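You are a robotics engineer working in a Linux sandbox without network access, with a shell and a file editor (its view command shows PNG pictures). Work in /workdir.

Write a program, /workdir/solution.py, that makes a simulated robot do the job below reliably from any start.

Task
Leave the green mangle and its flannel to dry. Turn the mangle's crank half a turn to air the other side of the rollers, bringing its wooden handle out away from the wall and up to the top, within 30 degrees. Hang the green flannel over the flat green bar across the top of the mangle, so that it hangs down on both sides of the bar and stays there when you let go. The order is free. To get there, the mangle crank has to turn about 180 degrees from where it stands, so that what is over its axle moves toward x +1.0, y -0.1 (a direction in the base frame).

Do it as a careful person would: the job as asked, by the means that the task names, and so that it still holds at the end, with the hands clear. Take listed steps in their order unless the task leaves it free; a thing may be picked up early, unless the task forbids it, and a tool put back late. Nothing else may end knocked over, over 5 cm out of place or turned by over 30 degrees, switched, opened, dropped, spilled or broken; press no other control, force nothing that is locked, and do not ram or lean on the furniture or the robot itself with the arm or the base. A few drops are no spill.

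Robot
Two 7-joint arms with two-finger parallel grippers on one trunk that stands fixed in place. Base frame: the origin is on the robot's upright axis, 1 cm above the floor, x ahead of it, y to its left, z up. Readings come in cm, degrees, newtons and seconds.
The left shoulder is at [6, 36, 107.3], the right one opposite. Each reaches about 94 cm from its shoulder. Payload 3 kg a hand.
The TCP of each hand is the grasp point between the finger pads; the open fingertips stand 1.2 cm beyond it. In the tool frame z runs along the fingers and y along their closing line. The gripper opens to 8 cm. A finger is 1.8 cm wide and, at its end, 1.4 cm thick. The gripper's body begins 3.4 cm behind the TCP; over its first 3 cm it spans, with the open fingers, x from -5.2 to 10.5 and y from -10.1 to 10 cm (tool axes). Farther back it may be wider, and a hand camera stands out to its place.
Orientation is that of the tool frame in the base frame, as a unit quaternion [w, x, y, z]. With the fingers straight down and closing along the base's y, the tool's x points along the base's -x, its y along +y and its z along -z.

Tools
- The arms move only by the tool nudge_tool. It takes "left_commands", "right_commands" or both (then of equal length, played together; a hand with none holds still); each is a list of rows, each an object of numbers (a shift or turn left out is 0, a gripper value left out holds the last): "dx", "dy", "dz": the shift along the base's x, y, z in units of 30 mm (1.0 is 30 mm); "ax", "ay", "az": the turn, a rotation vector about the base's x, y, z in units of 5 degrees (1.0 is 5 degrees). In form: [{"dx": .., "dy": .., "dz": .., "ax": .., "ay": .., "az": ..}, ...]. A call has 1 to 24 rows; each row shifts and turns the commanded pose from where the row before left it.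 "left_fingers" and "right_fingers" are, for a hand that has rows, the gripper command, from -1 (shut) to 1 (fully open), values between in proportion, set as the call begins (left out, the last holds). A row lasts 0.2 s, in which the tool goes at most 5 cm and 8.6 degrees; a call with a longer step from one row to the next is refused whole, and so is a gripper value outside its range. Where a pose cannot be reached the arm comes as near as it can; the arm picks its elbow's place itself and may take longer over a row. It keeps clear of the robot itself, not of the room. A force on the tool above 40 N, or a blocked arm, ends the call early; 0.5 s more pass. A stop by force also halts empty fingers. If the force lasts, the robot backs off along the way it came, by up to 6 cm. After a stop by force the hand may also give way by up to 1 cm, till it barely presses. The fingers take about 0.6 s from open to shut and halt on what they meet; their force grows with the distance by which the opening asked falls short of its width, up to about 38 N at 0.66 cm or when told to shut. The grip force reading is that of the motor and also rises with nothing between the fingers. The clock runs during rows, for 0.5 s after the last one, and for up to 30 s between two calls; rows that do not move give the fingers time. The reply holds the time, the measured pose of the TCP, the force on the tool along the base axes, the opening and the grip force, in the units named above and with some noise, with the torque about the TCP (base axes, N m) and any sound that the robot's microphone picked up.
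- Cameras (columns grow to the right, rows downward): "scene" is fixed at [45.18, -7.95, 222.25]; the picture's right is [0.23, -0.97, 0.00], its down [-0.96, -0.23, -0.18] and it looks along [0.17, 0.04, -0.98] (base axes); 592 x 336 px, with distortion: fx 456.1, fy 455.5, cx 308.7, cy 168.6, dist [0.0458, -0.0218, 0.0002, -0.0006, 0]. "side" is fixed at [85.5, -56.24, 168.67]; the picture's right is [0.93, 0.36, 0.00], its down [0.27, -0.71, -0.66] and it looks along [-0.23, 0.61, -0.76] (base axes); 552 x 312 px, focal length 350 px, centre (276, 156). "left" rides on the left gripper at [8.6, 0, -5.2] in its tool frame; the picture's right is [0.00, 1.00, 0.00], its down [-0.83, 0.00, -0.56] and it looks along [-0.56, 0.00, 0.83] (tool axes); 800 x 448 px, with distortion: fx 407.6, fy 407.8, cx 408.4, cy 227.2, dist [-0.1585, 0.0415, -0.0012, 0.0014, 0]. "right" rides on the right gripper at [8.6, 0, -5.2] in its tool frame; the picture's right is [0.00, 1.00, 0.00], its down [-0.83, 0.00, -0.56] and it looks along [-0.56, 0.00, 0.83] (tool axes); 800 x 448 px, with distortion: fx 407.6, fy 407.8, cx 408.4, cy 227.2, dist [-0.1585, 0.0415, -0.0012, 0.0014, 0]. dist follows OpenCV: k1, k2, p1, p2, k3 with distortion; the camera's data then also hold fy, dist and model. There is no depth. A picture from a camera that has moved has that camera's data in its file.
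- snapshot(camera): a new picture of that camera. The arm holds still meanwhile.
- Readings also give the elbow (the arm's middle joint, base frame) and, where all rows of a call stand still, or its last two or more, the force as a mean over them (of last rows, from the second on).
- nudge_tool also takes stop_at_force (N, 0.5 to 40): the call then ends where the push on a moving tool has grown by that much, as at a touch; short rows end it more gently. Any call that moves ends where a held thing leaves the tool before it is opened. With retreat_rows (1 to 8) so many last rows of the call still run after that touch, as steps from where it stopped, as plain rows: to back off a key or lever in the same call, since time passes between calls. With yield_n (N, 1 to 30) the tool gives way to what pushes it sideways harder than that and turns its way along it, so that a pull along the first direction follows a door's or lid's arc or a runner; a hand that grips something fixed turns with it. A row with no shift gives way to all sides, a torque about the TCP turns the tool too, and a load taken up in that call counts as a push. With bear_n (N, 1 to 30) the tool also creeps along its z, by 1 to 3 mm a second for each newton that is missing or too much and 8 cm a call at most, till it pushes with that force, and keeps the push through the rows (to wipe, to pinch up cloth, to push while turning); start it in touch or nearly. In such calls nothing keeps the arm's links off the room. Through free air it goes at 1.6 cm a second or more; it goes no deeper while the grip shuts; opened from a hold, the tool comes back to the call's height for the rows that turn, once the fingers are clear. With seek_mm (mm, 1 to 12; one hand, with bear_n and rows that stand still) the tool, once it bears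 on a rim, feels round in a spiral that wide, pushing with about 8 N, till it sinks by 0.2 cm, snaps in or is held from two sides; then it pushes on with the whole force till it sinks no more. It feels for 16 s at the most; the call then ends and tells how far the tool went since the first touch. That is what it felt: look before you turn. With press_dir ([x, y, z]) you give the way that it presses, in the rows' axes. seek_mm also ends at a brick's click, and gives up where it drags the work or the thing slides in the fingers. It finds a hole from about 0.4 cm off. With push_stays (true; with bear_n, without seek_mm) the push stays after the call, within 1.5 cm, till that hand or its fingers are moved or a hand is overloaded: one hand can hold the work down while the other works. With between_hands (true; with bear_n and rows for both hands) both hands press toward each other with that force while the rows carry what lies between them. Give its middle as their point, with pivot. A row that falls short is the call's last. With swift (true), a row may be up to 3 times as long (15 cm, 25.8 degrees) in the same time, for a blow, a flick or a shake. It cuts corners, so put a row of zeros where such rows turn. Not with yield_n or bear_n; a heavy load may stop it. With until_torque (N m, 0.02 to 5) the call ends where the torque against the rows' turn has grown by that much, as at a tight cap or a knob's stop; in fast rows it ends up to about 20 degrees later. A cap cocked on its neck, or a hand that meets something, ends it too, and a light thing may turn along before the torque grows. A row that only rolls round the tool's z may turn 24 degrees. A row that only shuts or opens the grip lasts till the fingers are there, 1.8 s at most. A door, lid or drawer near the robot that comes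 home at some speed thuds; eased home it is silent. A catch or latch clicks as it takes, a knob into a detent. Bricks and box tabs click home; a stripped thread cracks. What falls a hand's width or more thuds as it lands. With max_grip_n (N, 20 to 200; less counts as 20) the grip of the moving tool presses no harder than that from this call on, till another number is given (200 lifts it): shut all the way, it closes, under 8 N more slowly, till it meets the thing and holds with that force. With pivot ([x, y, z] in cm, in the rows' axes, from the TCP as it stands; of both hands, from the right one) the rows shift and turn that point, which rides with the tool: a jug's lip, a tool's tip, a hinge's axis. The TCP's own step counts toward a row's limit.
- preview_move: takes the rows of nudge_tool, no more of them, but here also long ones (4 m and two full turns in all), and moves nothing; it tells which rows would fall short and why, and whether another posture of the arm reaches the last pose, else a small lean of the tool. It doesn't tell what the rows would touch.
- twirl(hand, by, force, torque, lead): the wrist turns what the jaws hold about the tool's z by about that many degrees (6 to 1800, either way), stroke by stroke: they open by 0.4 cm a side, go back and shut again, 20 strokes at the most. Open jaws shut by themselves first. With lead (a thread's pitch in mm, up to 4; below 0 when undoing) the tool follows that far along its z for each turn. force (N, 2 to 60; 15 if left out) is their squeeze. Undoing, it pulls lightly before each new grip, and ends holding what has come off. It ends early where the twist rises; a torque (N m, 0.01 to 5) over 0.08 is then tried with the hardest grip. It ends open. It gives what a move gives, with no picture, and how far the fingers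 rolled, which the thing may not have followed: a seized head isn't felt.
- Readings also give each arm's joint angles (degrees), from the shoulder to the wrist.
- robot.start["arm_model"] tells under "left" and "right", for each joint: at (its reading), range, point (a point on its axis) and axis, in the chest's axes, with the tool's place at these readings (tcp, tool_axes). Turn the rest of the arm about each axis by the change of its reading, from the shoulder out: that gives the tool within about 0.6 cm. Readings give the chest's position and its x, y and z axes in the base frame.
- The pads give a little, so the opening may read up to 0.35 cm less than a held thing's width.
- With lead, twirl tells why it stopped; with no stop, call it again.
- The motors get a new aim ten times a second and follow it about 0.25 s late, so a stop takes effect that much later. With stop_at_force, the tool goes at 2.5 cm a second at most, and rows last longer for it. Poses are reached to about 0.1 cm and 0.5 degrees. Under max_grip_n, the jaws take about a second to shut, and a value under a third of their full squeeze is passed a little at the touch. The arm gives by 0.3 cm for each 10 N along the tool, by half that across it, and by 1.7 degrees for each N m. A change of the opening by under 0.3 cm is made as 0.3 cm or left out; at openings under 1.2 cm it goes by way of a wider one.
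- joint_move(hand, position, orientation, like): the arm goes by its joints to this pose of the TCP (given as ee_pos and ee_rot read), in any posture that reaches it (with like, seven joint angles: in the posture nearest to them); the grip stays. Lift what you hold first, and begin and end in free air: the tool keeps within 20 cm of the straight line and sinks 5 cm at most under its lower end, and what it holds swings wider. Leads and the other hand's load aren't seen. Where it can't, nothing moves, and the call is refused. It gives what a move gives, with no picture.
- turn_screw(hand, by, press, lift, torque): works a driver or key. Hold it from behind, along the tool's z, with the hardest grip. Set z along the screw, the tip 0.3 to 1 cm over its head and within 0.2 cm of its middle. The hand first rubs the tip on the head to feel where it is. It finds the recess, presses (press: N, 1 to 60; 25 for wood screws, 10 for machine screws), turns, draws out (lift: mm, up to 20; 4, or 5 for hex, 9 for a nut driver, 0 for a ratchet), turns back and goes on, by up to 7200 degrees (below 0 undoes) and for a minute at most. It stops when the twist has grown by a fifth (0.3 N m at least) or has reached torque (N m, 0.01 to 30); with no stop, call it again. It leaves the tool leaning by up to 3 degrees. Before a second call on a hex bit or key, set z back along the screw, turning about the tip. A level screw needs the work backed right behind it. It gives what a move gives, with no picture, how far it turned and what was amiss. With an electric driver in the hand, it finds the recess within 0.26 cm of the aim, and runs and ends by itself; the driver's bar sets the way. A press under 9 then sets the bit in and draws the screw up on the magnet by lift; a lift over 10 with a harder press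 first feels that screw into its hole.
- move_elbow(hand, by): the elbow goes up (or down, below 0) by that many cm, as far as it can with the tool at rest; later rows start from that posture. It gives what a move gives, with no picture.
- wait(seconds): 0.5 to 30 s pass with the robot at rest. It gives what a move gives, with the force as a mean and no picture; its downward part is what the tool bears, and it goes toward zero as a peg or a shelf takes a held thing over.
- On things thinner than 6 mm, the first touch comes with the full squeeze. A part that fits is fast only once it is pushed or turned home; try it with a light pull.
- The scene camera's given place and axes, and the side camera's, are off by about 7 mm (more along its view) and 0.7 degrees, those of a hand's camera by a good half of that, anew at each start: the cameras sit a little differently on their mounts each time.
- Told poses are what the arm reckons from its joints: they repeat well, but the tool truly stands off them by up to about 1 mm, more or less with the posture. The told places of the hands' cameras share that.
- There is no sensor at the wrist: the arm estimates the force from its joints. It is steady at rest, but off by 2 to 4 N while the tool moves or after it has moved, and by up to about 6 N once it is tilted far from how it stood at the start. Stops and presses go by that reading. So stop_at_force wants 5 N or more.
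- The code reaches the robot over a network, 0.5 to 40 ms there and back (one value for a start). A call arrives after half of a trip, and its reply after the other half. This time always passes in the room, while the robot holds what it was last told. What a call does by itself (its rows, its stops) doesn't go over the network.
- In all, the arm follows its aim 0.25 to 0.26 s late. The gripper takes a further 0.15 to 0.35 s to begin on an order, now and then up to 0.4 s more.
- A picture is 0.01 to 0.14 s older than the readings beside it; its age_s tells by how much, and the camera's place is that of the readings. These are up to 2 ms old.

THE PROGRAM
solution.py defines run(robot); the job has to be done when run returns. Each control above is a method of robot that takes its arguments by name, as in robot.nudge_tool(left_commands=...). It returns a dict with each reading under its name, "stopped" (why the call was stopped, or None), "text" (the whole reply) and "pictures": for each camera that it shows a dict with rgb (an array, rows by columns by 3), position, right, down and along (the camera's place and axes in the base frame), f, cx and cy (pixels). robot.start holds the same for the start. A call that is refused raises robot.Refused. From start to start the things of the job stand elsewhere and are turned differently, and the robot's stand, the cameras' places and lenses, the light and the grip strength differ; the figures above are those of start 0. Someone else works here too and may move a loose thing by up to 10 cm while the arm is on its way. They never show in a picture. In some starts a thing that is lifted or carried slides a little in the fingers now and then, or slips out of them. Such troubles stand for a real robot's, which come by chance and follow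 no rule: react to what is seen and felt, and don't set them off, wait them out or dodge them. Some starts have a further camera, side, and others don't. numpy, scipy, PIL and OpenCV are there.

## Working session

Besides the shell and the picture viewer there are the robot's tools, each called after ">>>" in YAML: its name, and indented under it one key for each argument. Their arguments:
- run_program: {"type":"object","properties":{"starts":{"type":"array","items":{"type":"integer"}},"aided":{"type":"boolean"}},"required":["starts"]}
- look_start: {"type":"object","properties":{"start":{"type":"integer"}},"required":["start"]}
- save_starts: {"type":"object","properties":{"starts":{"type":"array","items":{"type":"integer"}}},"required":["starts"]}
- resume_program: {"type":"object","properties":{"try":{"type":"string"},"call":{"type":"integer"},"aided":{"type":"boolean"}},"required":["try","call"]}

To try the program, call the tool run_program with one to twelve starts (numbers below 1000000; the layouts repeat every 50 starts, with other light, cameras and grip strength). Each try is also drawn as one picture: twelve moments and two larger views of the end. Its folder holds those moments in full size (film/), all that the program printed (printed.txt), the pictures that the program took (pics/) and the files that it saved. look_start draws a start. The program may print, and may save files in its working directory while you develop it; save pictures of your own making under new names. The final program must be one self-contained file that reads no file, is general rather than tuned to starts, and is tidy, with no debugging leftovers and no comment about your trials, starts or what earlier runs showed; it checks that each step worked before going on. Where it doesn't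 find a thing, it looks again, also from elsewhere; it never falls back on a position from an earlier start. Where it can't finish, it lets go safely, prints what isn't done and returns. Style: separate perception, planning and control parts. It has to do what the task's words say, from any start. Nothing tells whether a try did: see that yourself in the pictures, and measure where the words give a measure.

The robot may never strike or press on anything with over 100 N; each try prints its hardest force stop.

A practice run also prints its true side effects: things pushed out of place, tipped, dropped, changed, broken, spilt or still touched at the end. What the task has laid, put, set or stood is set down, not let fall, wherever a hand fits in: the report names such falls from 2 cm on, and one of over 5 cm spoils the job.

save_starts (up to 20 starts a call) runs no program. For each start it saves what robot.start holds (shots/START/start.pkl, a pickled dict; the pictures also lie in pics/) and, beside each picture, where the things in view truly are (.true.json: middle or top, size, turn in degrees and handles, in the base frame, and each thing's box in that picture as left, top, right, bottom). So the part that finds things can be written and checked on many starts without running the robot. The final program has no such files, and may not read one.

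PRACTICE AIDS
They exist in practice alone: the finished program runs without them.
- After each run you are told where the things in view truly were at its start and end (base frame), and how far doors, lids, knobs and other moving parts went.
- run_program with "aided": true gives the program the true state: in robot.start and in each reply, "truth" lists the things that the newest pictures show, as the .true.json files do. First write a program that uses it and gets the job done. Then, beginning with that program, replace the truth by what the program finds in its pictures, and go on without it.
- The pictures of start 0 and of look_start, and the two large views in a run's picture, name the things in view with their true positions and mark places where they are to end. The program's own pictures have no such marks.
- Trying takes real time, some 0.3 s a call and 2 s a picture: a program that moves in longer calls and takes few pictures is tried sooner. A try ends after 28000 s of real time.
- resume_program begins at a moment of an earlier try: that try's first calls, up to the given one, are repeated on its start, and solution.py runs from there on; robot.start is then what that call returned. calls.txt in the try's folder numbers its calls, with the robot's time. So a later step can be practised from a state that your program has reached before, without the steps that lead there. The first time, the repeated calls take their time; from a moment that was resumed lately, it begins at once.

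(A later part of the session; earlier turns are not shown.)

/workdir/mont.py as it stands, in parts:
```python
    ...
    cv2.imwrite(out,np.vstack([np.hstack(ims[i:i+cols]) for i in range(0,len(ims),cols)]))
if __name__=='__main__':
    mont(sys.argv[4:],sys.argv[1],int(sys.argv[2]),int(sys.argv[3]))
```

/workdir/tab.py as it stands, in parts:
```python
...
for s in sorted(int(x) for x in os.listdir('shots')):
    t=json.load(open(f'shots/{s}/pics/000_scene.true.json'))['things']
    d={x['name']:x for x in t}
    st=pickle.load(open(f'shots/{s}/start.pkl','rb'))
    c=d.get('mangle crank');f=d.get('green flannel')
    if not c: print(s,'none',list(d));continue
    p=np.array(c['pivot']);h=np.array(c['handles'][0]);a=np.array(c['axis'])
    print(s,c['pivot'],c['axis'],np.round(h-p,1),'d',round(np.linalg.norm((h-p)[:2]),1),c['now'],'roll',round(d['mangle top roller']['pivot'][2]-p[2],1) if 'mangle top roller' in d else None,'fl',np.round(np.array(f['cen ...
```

View /workdir/v/a.png

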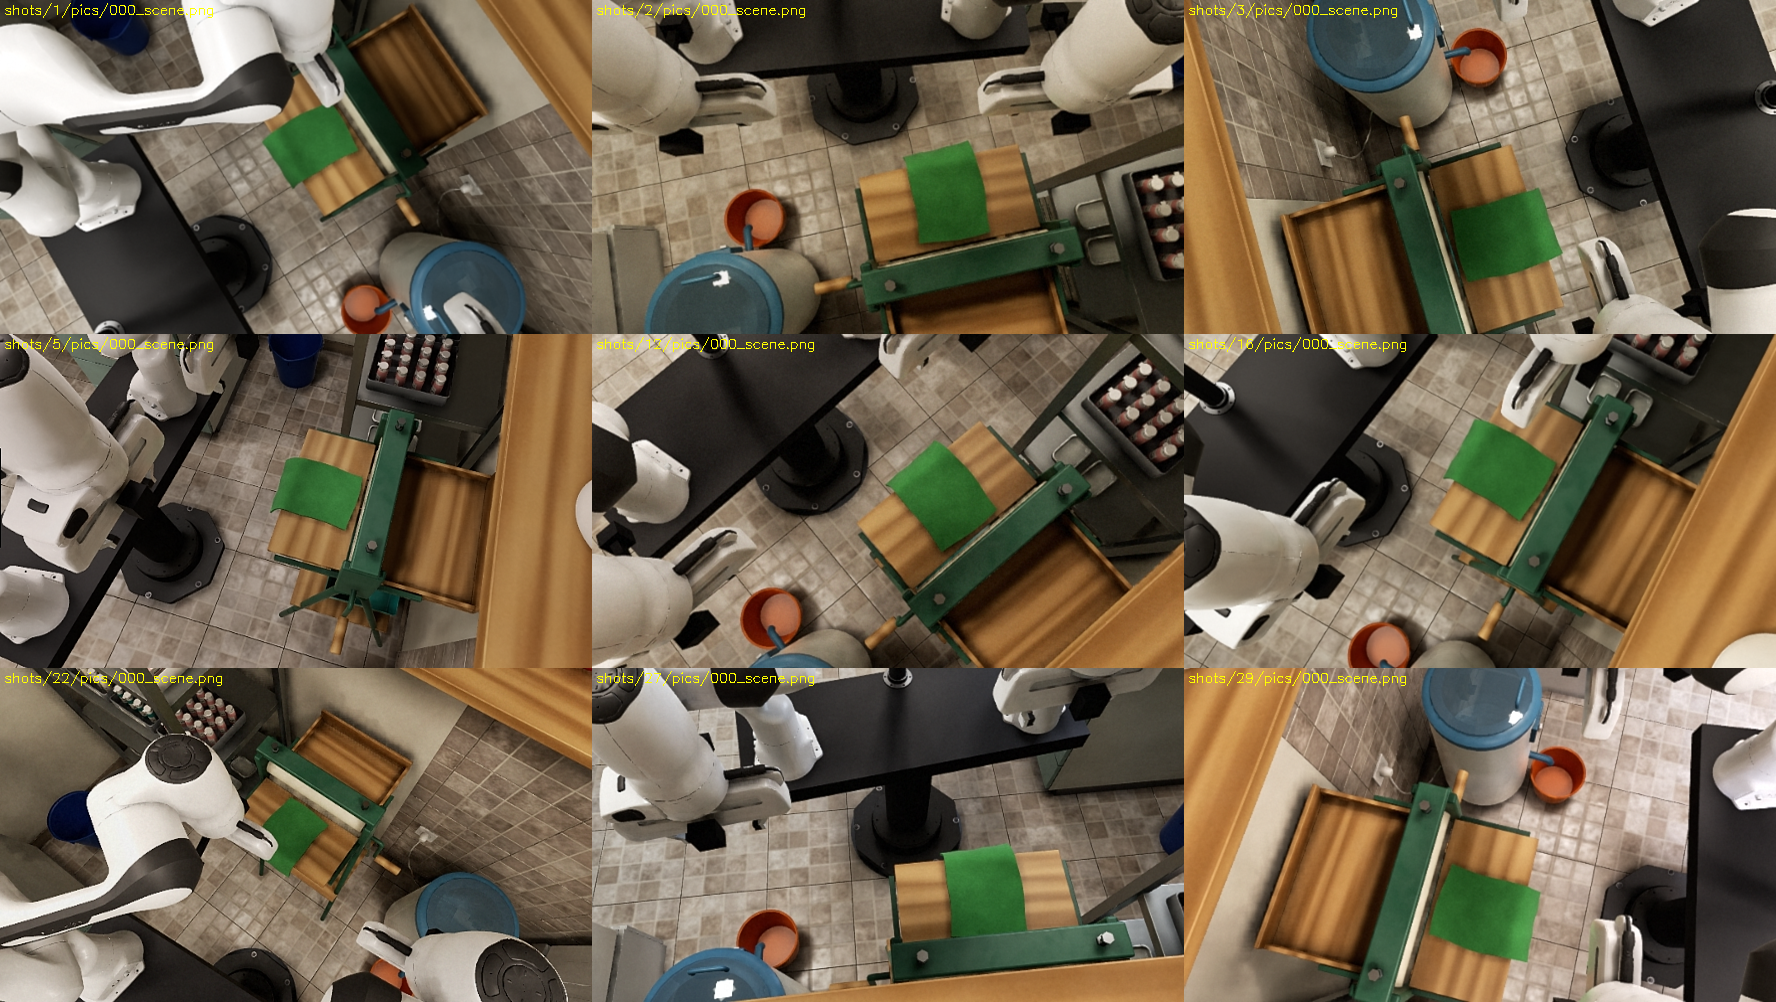

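View /workdir/v/b.png

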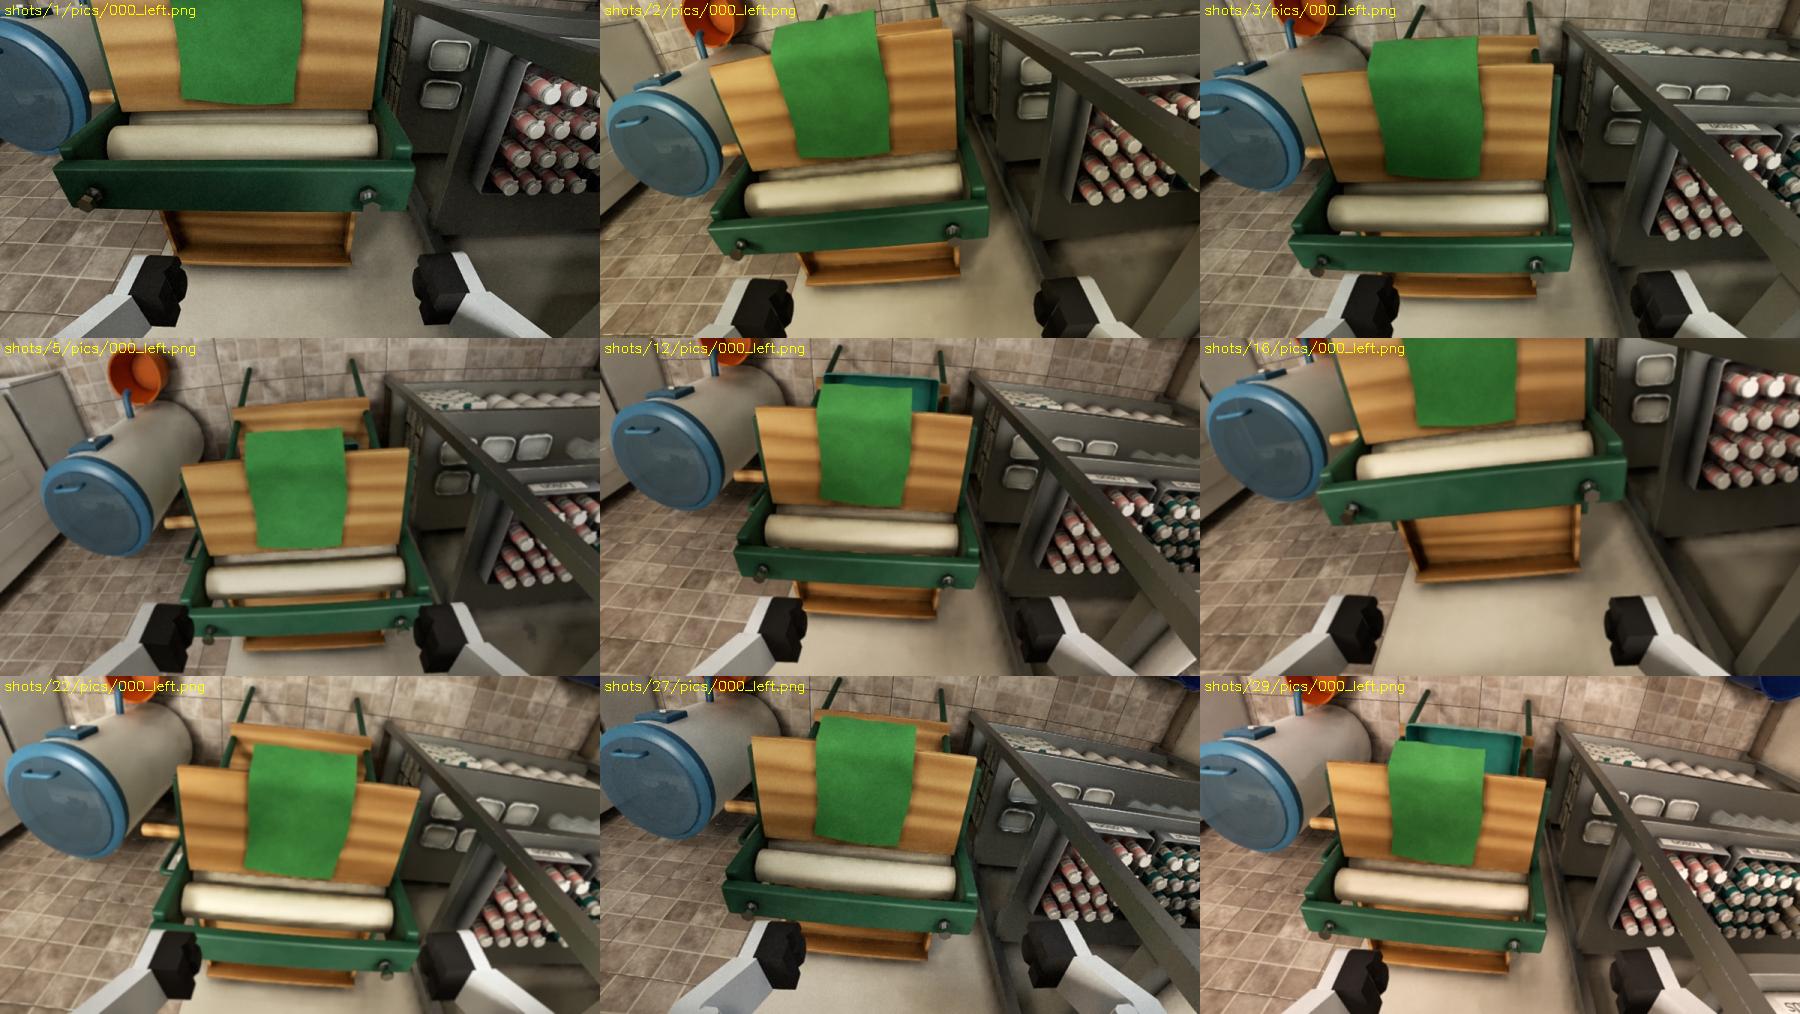

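View /workdir/v/c.png

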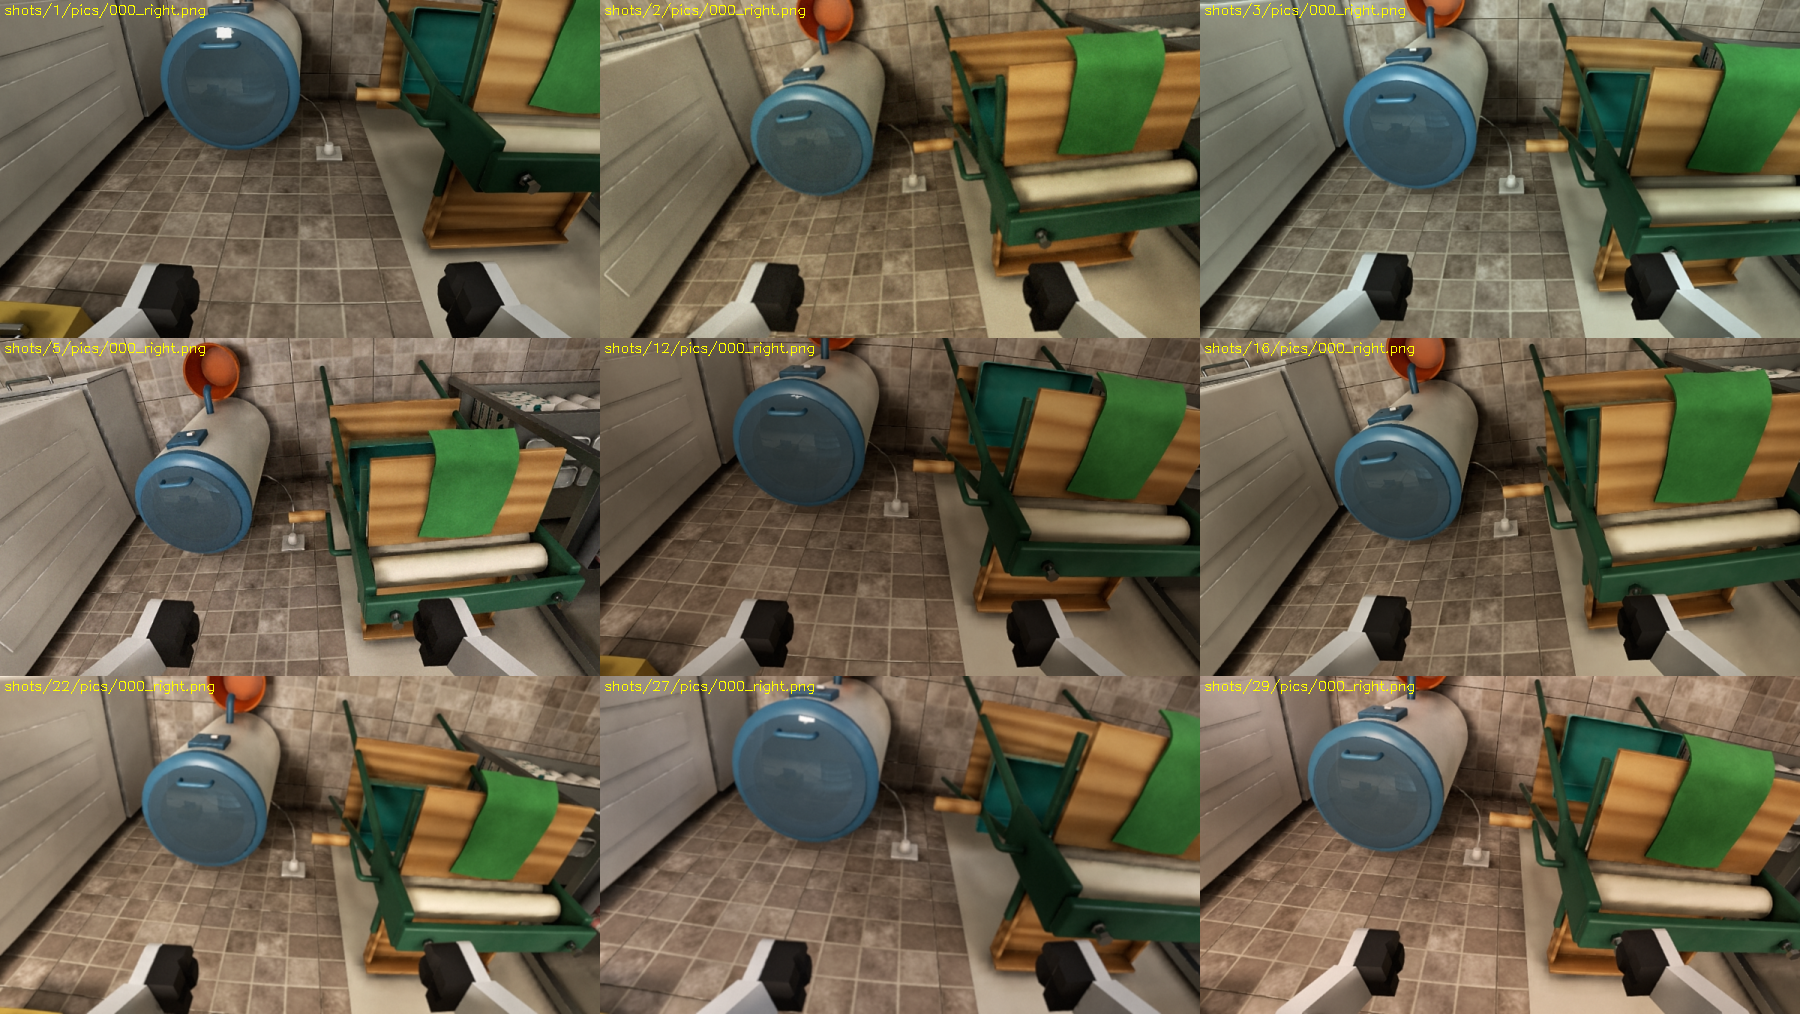

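View /workdir/v/d.png

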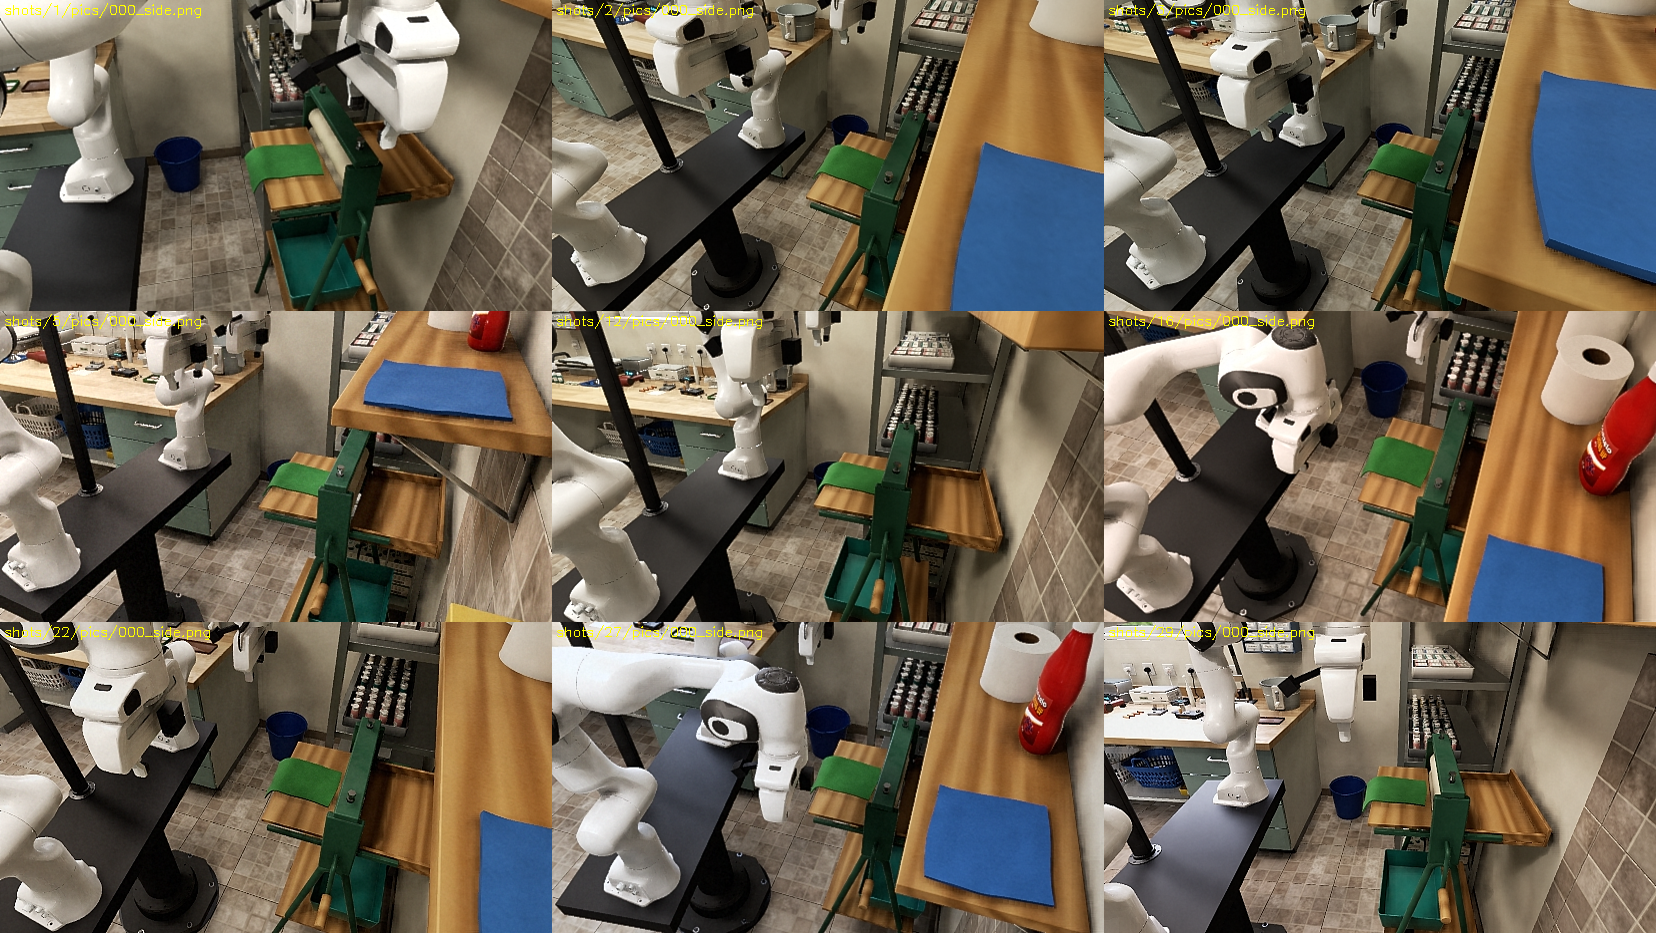

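```bash
cd /workdir; cat > lib.py <<'E'
import json,pickle,numpy as np,cv2
def load(s):
    st=pickle.load(open(f'shots/{s}/start.pkl','rb'))
    t=json.load(open(f'shots/{s}/pics/000_scene.true.json'))['things']
    return st,{x['name']:x for x in t}
def frame(d):
    c=d['mangle crank'];p=np.array(c['pivot']);h=np.array(c['handles'][0])
    y=p-h;y[2]=0;y/=np.linalg.norm(y)
    x=np.cross(y,[0,0,1.])
    return p,np.c_[x,y,[0,0,1.]]
def K(c): return np.array([[c['f'],0,c['cx']],[0,c.get('fy',c['f']),c['cy']],[0,0,1.]])
def D(c): return np.array(c.get('dist',np.zeros(5)),float)
def Rc(c): return np.array([c['right'],c['down'],c['along']],float)
def proj(c,P):
    Q=(np.atleast_2d(P)-np.array(c['position']))@Rc(c).T
    x=Q[:,0]/Q[:,2];y=Q[:,1]/Q[:,2];k1,k2,p1,p2,k3=D(c)
    r=x*x+y*y;g=1+k1*r+k2*r*r+k3*r**3
    xd=x*g+2*p1*x*y+p2*(r+2*x*x);yd=y*g+p1*(r+2*y*y)+2*p2*x*y
    uv=np.c_[xd*c['f']+c['cx'],yd*c.get('fy',c['f'])+c['cy']]
    uv[Q[:,2]<=0]=-1e4
    return uv
def ray(c,uv):
    n=cv2.undistortPointsIter(np.array(uv,float).reshape(-1,1,2),K(c),D(c),None,None,(3,40,1e-9)).reshape(-1,2)
    d=np.c_[n,np.ones(len(n))]@Rc(c)
    return d/np.linalg.norm(d,axis=1)[:,None]
def rect(c,o,u,v,ur,vr,res=10):
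    U,V=np.meshgrid(np.arange(ur[0],ur[1],1/res),np.arange(vr[0],vr[1],1/res))
    uv=proj(c,o+U.reshape(-1,1)*u+V.reshape(-1,1)*v).astype(np.float32)
    return cv2.remap(c['rgb'],uv[:,0].reshape(U.shape),uv[:,1].reshape(U.shape),cv2.INTER_CUBIC)
def tri(rays):
    A=np.zeros((3,3));b=np.zeros(3)
    for o,d in rays:
        M=np.eye(3)-np.outer(d,d);A+=M;b+=M@o
    p=np.linalg.solve(A,b)
    return p,[round(float(np.linalg.norm(np.cross(p-o,d))),2) for o,d in rays]
def loadpic(f):
    c=json.load(open(f.replace('.png','.json')));c['rgb']=cv2.imread(f)[:,:,::-1].copy()
    for k in ('position','right','down','along'): c[k]=np.array(c[k])
    return c
E
cat > t.py <<'E'
from lib import *
for s,n in [(0,'left'),(0,'right'),(1,'side'),(5,'scene'),(29,'side'),(2,'right')]:
    st,d=load(s);im=st['pictures'][n]['rgb'][:,:,::-1]
    k=2 if im.shape[1]>700 else 3
    cv2.imwrite(f'v/{s}{n}.png',cv2.resize(im,None,fx=k,fy=k,interpolation=cv2.INTER_CUBIC))
for s in range(40):
    st,d=load(s);p,R=frame(d)
    print(s,np.round((np.array(d['green flannel']['own_corners'])-p)@R,1).tolist(), np.round((np.array(d['blue duster']['centre'])-p)@R,1) if 'blue duster' in d else '',np.round((st['pictures']['scene']['position']-p)@R),np.round((st['left_ee_pos']-p)@R),np.round((st['right_ee_pos']-p)@R))
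E
python3 t.py
```

```text
0 [[-24.9, -7.2, -1.1], [-5.7, -8.0, 3.1], [-4.9, 7.0, 3.1], [-25.4, 7.6, 0.4]] [ 18.3 -57.2  56.3] [-34. -18. 134.] [-22.   7.  34.] [-16. -42.  36.]
1 [[-24.9, -7.2, -1.1], [-5.6, -8.0, 3.1], [-4.8, 7.0, 3.1], [-25.3, 7.7, 0.4]]  [-24. -15. 100.] [-12.   8.  36.] [-14. -45.  43.]
2 [[-24.9, -7.1, -1.1], [-5.6, -8.0, 3.1], [-4.8, 7.0, 3.1], [-25.3, 7.7, 0.4]]  [ -8. -12.  98.] [-21.  12.  40.] [-27. -32.  43.]
3 [[-24.9, -7.2, -1.1], [-5.7, -8.1, 3.1], [-4.9, 6.9, 3.1], [-25.2, 7.7, 0.4]]  [-14.  -6.  98.] [-24.  11.  38.] [-24. -38.  38.]
4 [[-24.9, -7.1, -1.1], [-5.6, -7.9, 3.1], [-4.9, 7.1, 3.1], [-25.3, 7.8, 0.4]]  [ -1. -42.  92.] [-31.   9.  38.] [-30. -37.  42.]
5 [[-25.0, -7.2, -1.0], [-5.7, -8.0, 3.1], [-4.9, 7.0, 3.1], [-25.4, 7.7, 0.4]]  [ -6. -40.  93.] [-32.   3.  39.] [-35. -27.  42.]
6 [[-24.9, -7.1, -1.1], [-5.6, -8.0, 3.1], [-4.9, 7.0, 3.1], [-25.3, 7.7, 0.4]]  [-48.  -5.  92.] [-9.  9. 38.] [-19. -32.  44.]
7 [[-24.9, -7.1, -1.1], [-5.6, -8.0, 3.1], [-4.8, 7.1, 3.1], [-25.2, 7.7, 0.4]]  [ -1. -22.  97.] [-25.   1.  42.] [-18. -33.  36.]
8 [[-24.9, -7.1, -1.1], [-5.7, -8.0, 3.1], [-4.9, 7.0, 3.1], [-25.3, 7.7, 0.4]] [ 18.3 -57.4  56.3] [-10.  -9.  99.] [-17.   6.  36.] [-14. -37.  36.]
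9 [[-25.0, -7.2, -1.1], [-5.7, -8.0, 3.1], [-4.9, 7.0, 3.1], [-25.4, 7.7, 0.4]]  [  9. -13.  95.] [-20.  14.  43.] [-23. -32.  36.]
10 [[-24.9, -7.2, -1.0], [-5.6, -7.9, 3.1], [-4.8, 7.0, 3.1], [-25.2, 7.6, 0.4]]  [  9. -18.  96.] [-21.   3.  39.] [-21. -42.  39.]
11 [[-24.9, -7.3, -1.1], [-5.6, -8.0, 3.1], [-4.8, 7.0, 3.1], [-25.3, 7.6, 0.4]] [ 18.3 -57.4  56.3] [ 14. -10.  92.] [-19.   7.  37.] [-16. -35.  41.]
12 [[-24.9, -7.2, -1.1], [-5.6, -8.1, 3.0], [-4.8, 6.9, 3.0], [-25.3, 7.6, 0.3]]  [ -7. -17.  98.] [-27.   7.  44.] [-21. -38.  42.]
13 [[-24.8, -7.1, -1.1], [-5.6, -7.9, 3.1], [-4.8, 7.1, 3.1], [-25.3, 7.7, 0.4]]  [ 11. -20.  93.] [-16.  17.  37.] [-21. -45.  37.]
14 [[-24.9, -7.1, -1.1], [-5.6, -8.0, 3.1], [-4.9, 7.0, 3.1], [-25.3, 7.7, 0.4]]  [ 14. -16.  92.] [-19.  11.  39.] [-15. -43.  41.]
15 [[-24.9, -7.1, -1.1], [-5.6, -7.9, 3.0], [-4.8, 7.0, 3.0], [-25.3, 7.8, 0.3]]  [ -8. -20.  99.] [-20.   3.  36.] [-30. -36.  43.]
16 [[-25.0, -7.2, -1.1], [-5.7, -8.0, 3.1], [-4.9, 7.0, 3.1], [-25.3, 7.7, 0.3]]  [ -6. -21.  97.] [-11.   6.  43.] [-25. -30.  39.]
17 [[-24.9, -7.2, -1.1], [-5.5, -8.0, 3.1], [-4.8, 7.0, 3.1], [-25.3, 7.6, 0.3]] [ 18.2 -57.3  56.3] [ 12. -29.  92.] [-18.  13.  36.] [-17. -45.  38.]
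18 [[-24.9, -7.1, -1.1], [-5.6, -8.0, 3.1], [-4.8, 7.1, 3.1], [-25.2, 7.7, 0.4]]  [ -6. -18.  97.] [-19.   8.  35.] [-34. -30.  42.]
19 [[-24.9, -7.1, -1.1], [-5.6, -7.9, 3.1], [-4.8, 7.1, 3.1], [-25.2, 7.8, 0.3]]  [-5. -7. 97.] [-20.   8.  42.] [-26. -34.  40.]
20 [[-24.9, -7.1, -1.1], [-5.7, -8.0, 3.0], [-4.9, 7.0, 3.0], [-25.2, 7.7, 0.3]]  [ 2.  1. 96.] [-10.  13.  35.] [-22. -32.  38.]
21 [[-24.9, -7.1, -1.1], [-5.6, -7.9, 3.1], [-4.8, 7.0, 3.1], [-25.2, 7.8, 0.4]]  [  4. -12.  96.] [-23.  13.  34.] [-32. -31.  40.]
22 [[-24.9, -7.1, -1.1], [-5.6, -7.9, 3.1], [-4.9, 7.0, 3.1], [-25.2, 7.7, 0.4]]  [-37. -24.  99.] [-29.   0.  38.] [-30. -39.  43.]
23 [[-24.9, -7.1, -1.1], [-5.6, -8.0, 3.1], [-4.8, 7.0, 3.1], [-25.3, 7.7, 0.4]]  [-21. -19.  98.] [-22.  13.  36.] [-26. -38.  36.]
24 [[-25.0, -7.2, -1.1], [-5.7, -8.0, 3.1], [-4.9, 6.9, 3.1], [-25.3, 7.7, 0.3]]  [  3. -23.  98.] [-21.   3.  41.] [-27. -41.  43.]
25 [[-24.9, -7.2, -1.0], [-5.6, -8.0, 3.1], [-4.8, 7.0, 3.1], [-25.3, 7.7, 0.4]]  [  2. -33.  97.] [-28.   5.  40.] [-20. -41.  40.]
26 [[-24.9, -7.2, -1.0], [-5.6, -7.9, 3.1], [-4.8, 7.0, 3.1], [-25.2, 7.7, 0.4]]  [ 4. -2. 95.] [-14.  12.  45.] [-26. -39.  41.]
27 [[-24.9, -7.2, -1.1], [-5.7, -8.1, 3.1], [-4.9, 6.9, 3.1], [-25.3, 7.5, 0.4]] [ 18.4 -57.4  56.3] [ 13. -20.  94.] [-27.   6.  43.] [-17. -41.  36.]
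28 [[-24.9, -7.1, -1.0], [-5.5, -7.9, 3.1], [-4.8, 7.1, 3.1], [-25.2, 7.8, 0.4]]  [  1. -11.  96.] [-28.   7.  42.] [-25. -35.  38.]
29 [[-24.9, -7.2, -1.1], [-5.6, -8.0, 3.1], [-4.9, 7.0, 3.1], [-25.3, 7.6, 0.4]]  [-18.   4.  96.] [-30.  10.  43.] [-23. -33.  38.]
30 [[-24.9, -7.2, -1.1], [-5.6, -8.0, 3.1], [-4.8, 7.0, 3.1], [-25.3, 7.7, 0.4]]  [-10. -16. 101.] [-25.   3.  44.] [-17. -45.  43.]
31 [[-24.9, -7.1, -1.1], [-5.6, -8.0, 3.1], [-4.8, 7.0, 3.1], [-25.2, 7.8, 0.4]]  [-6. -7. 97.] [-17.   6.  43.] [-30. -30.  42.]
32 [[-24.9, -7.2, -1.0], [-5.6, -8.0, 3.1], [-4.8, 7.0, 3.1], [-25.2, 7.8, 0.4]]  [ 13. -12.  93.] [-25.  11.  37.] [-28. -41.  43.]
33 [[-24.9, -7.1, -1.1], [-5.6, -8.0, 3.1], [-4.8, 7.0, 3.1], [-25.3, 7.7, 0.4]]  [ -2. -22.  97.] [-17.   3.  36.] [-21. -33.  44.]
34 [[-24.9, -7.1, -1.1], [-5.6, -8.0, 3.1], [-4.8, 7.0, 3.1], [-25.2, 7.7, 0.4]]  [  8. -25.  94.] [-25.   4.  42.] [-26. -36.  36.]
35 [[-24.9, -7.1, -1.1], [-5.6, -7.9, 3.1], [-4.9, 7.1, 3.1], [-25.3, 7.7, 0.4]]  [  7. -13.  94.] [-17.  12.  43.] [-21. -34.  36.]
36 [[-24.9, -7.2, -1.0], [-5.6, -7.9, 3.1], [-4.8, 7.1, 3.1], [-25.3, 7.7, 0.4]]  [-46.  -0.  95.] [-15.  15.  37.] [-29. -29.  44.]
37 [[-24.9, -7.1, -1.1], [-5.6, -8.0, 3.1], [-4.9, 7.0, 3.1], [-25.3, 7.7, 0.4]] [ 18.2 -57.4  56.3] [-37.  -8.  96.] [-23.  11.  38.] [-19. -38.  40.]
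38 [[-25.0, -7.2, -1.1], [-5.6, -8.0, 3.1], [-4.8, 7.0, 3.1], [-25.3, 7.6, 0.4]]  [ -5. -22.  97.] [-24.  11.  35.] [-29. -31.  37.]
39 [[-24.9, -7.2, -1.1], [-5.6, -8.0, 3.1], [-4.9, 7.0, 3.1], [-25.3, 7.7, 0.4]]  [-28. -33.  97.] [-12.  10.  35.] [-26. -40.  36.]
```

View /workdir/v/0left.png

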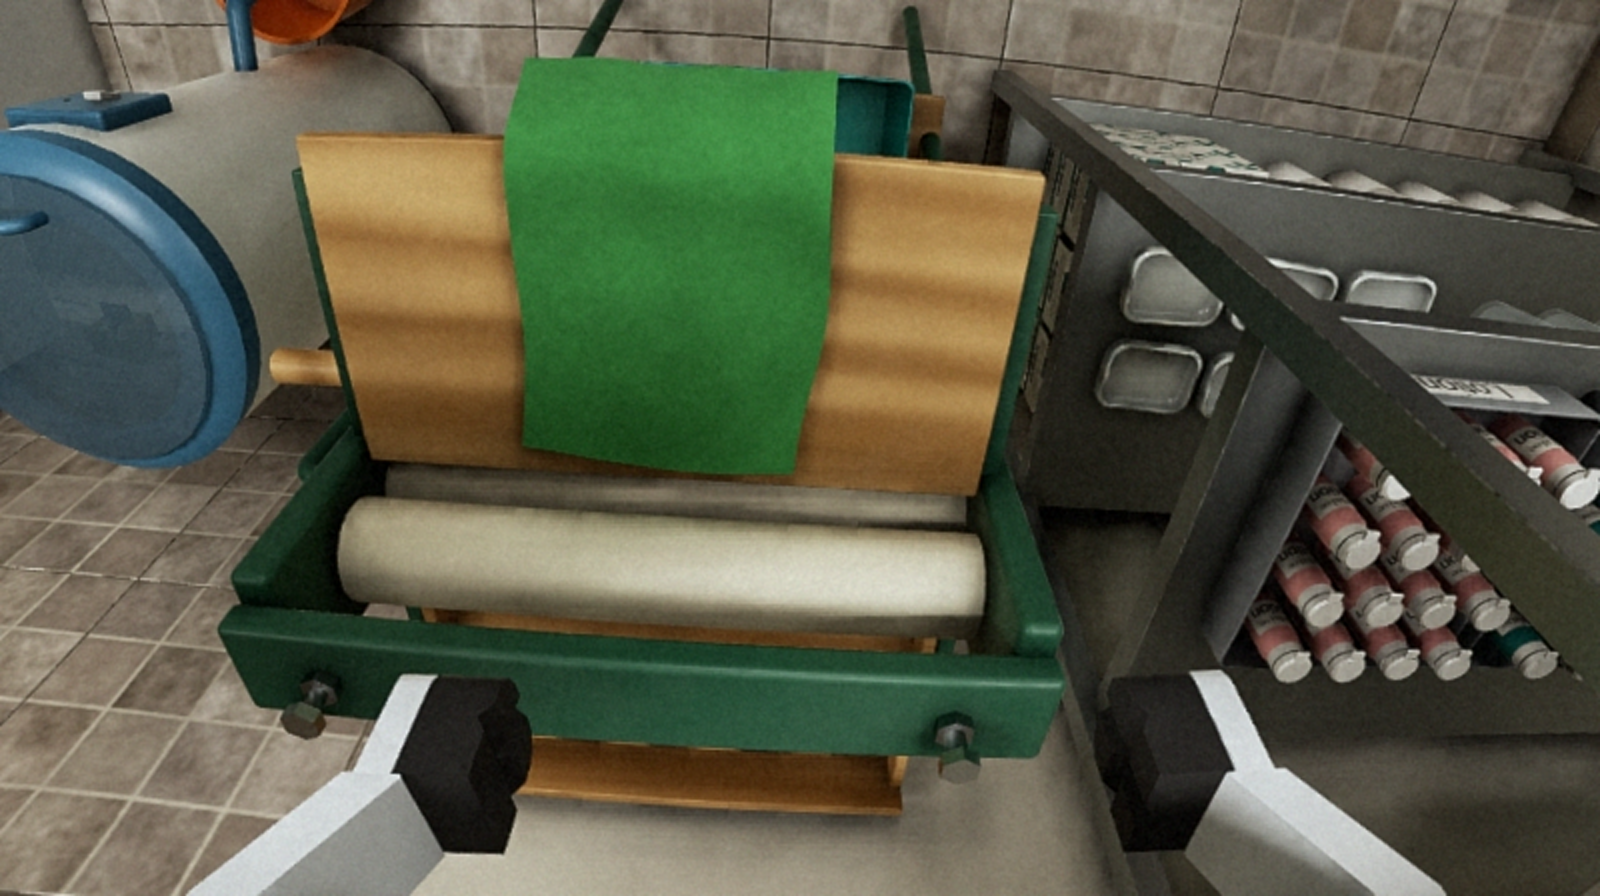

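View /workdir/v/2right.png

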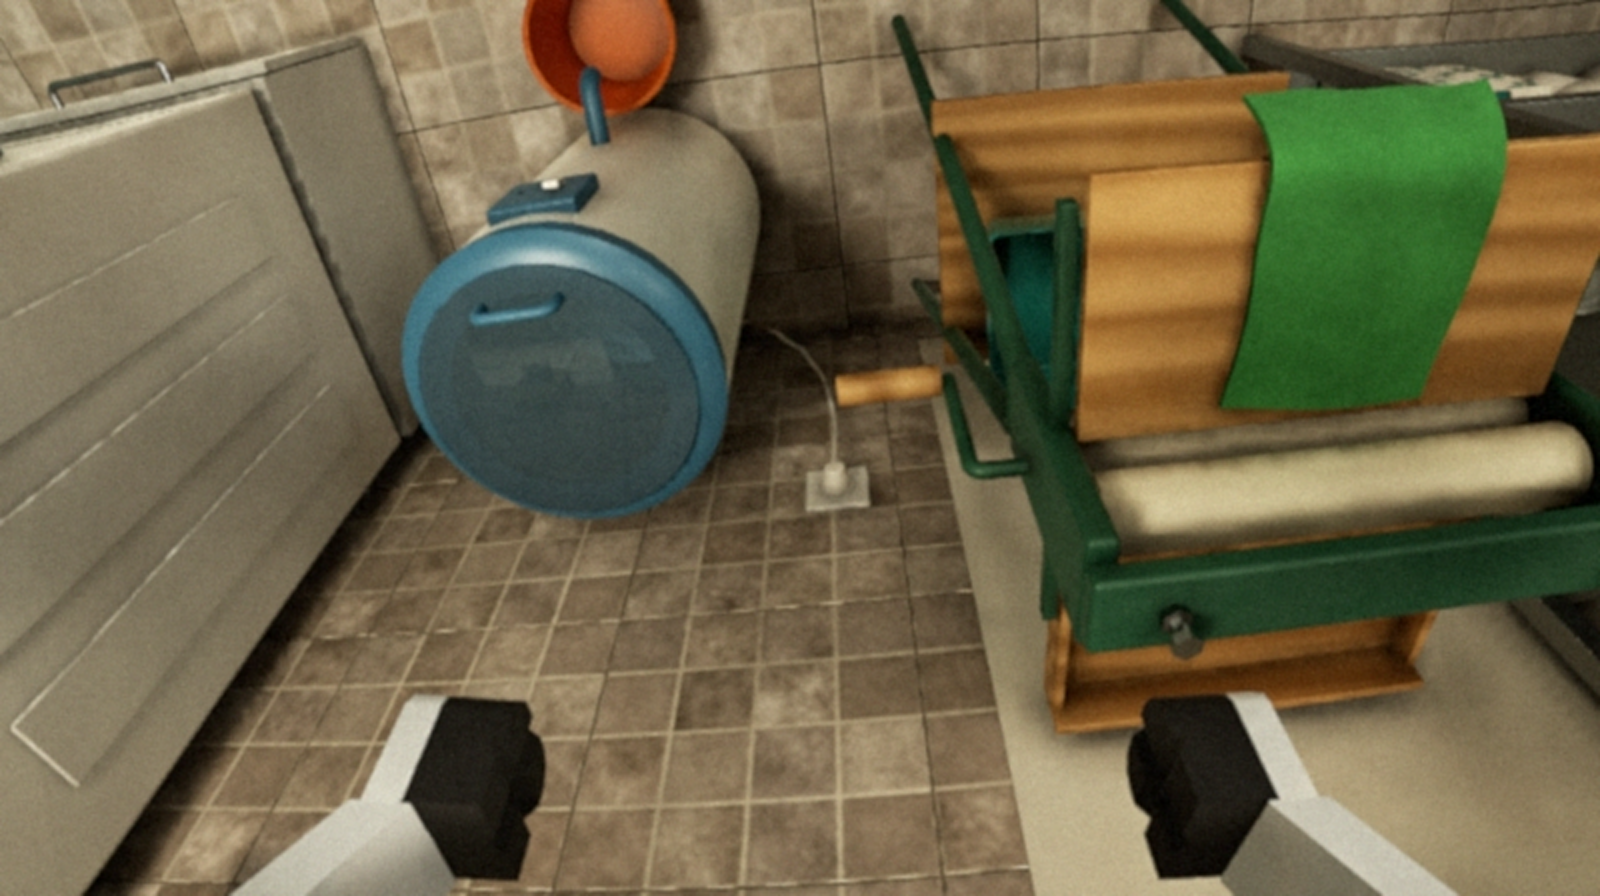

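View /workdir/v/29side.png

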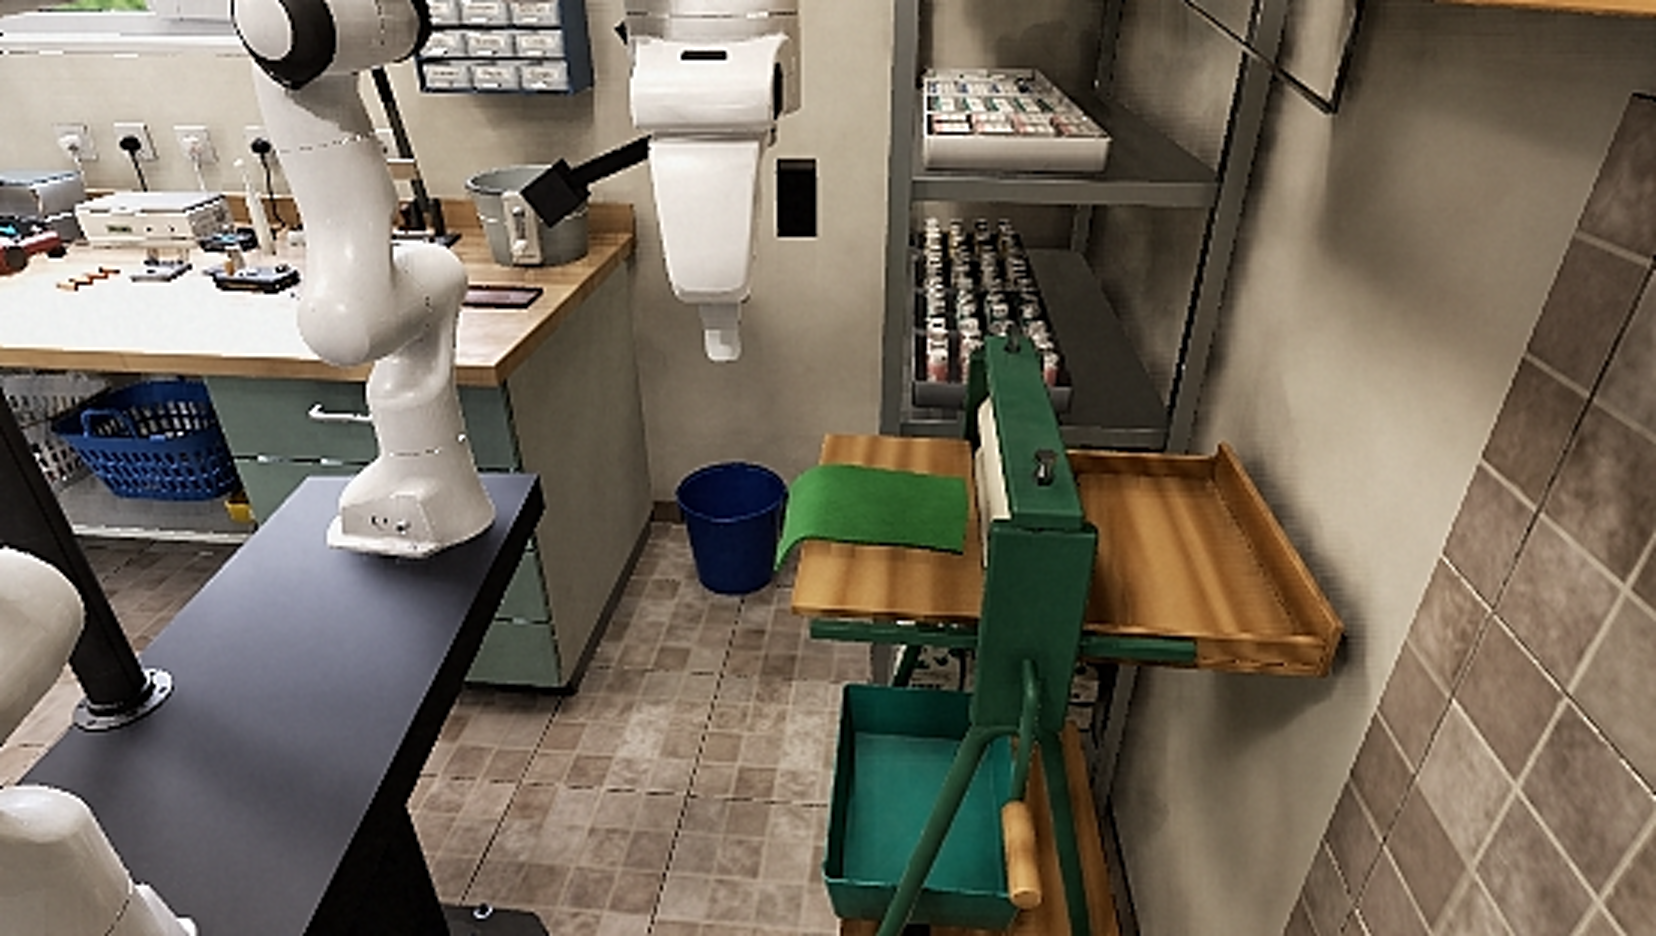

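```bash
cd /workdir; cat > t.py <<'E'
from lib import *
data=[load(s) for s in range(40)]
def avg(o,u,v,ur,vr,cams,res=10):
    acc=0;n=0;acc2=0
    for st,d in data:
        p,R=frame(d)
        for k in cams:
            c=st['pictures'][k]
            im=rect(c,p+R@np.array(o,float),R@np.array(u,float),R@np.array(v,float),ur,vr,res).astype(np.float32)
            m=(im.sum(2)>0)[...,None]
            acc=acc+im;n=n+m
    im=np.clip(acc/np.maximum(n,1)*1.3,0,255).astype(np.uint8)[:,:,::-1].copy()
    for a in range(int(np.ceil(ur[0]/5))*5,int(ur[1]),5):
        x=int((a-ur[0])*res);cv2.putText(im,str(a),(x,12),0,.4,(0,255,255));
        for b in range(int(np.ceil(vr[0])),int(vr[1])): cv2.circle(im,(x,int((b-vr[0])*res)),1 if b%5==0 else 0,(255,255,255),-1)
    for b in range(int(np.ceil(vr[0]/5))*5,int(vr[1]),5):
        y=int((b-vr[0])*res);cv2.putText(im,str(b),(0,y),0,.4,(0,255,255))
        for a in range(int(np.ceil(ur[0])),int(ur[1])): cv2.circle(im,(int((a-ur[0])*res),y),0,(255,255,255),-1)
    return im
if __name__=='__main__':
    a=avg([0,0,2.9],[0,1,0],[1,0,0],(-28,28),(-30,10),['left'],16)
    b=avg([0,0,15],[0,1,0],[1,0,0],(-28,28),(-10,10),['left'],16)
    c=avg([0,0,15],[0,1,0],[1,0,0],(-28,28),(-10,10),['scene'],16)
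    a2=avg([0,0,2.9],[0,1,0],[1,0,0],(-28,28),(-30,10),['scene'],16)
    d=avg([0,0,0],[0,1,0],[0,0,1],(-40,16),(-20,20),['right'],16)
    cv2.imwrite('v/a.png',np.vstack([np.hstack([a,np.vstack([b,c])]),np.hstack([a2,d])]))
E
cp t.py avg.py; python3 t.py
```

```text
(no output)
```

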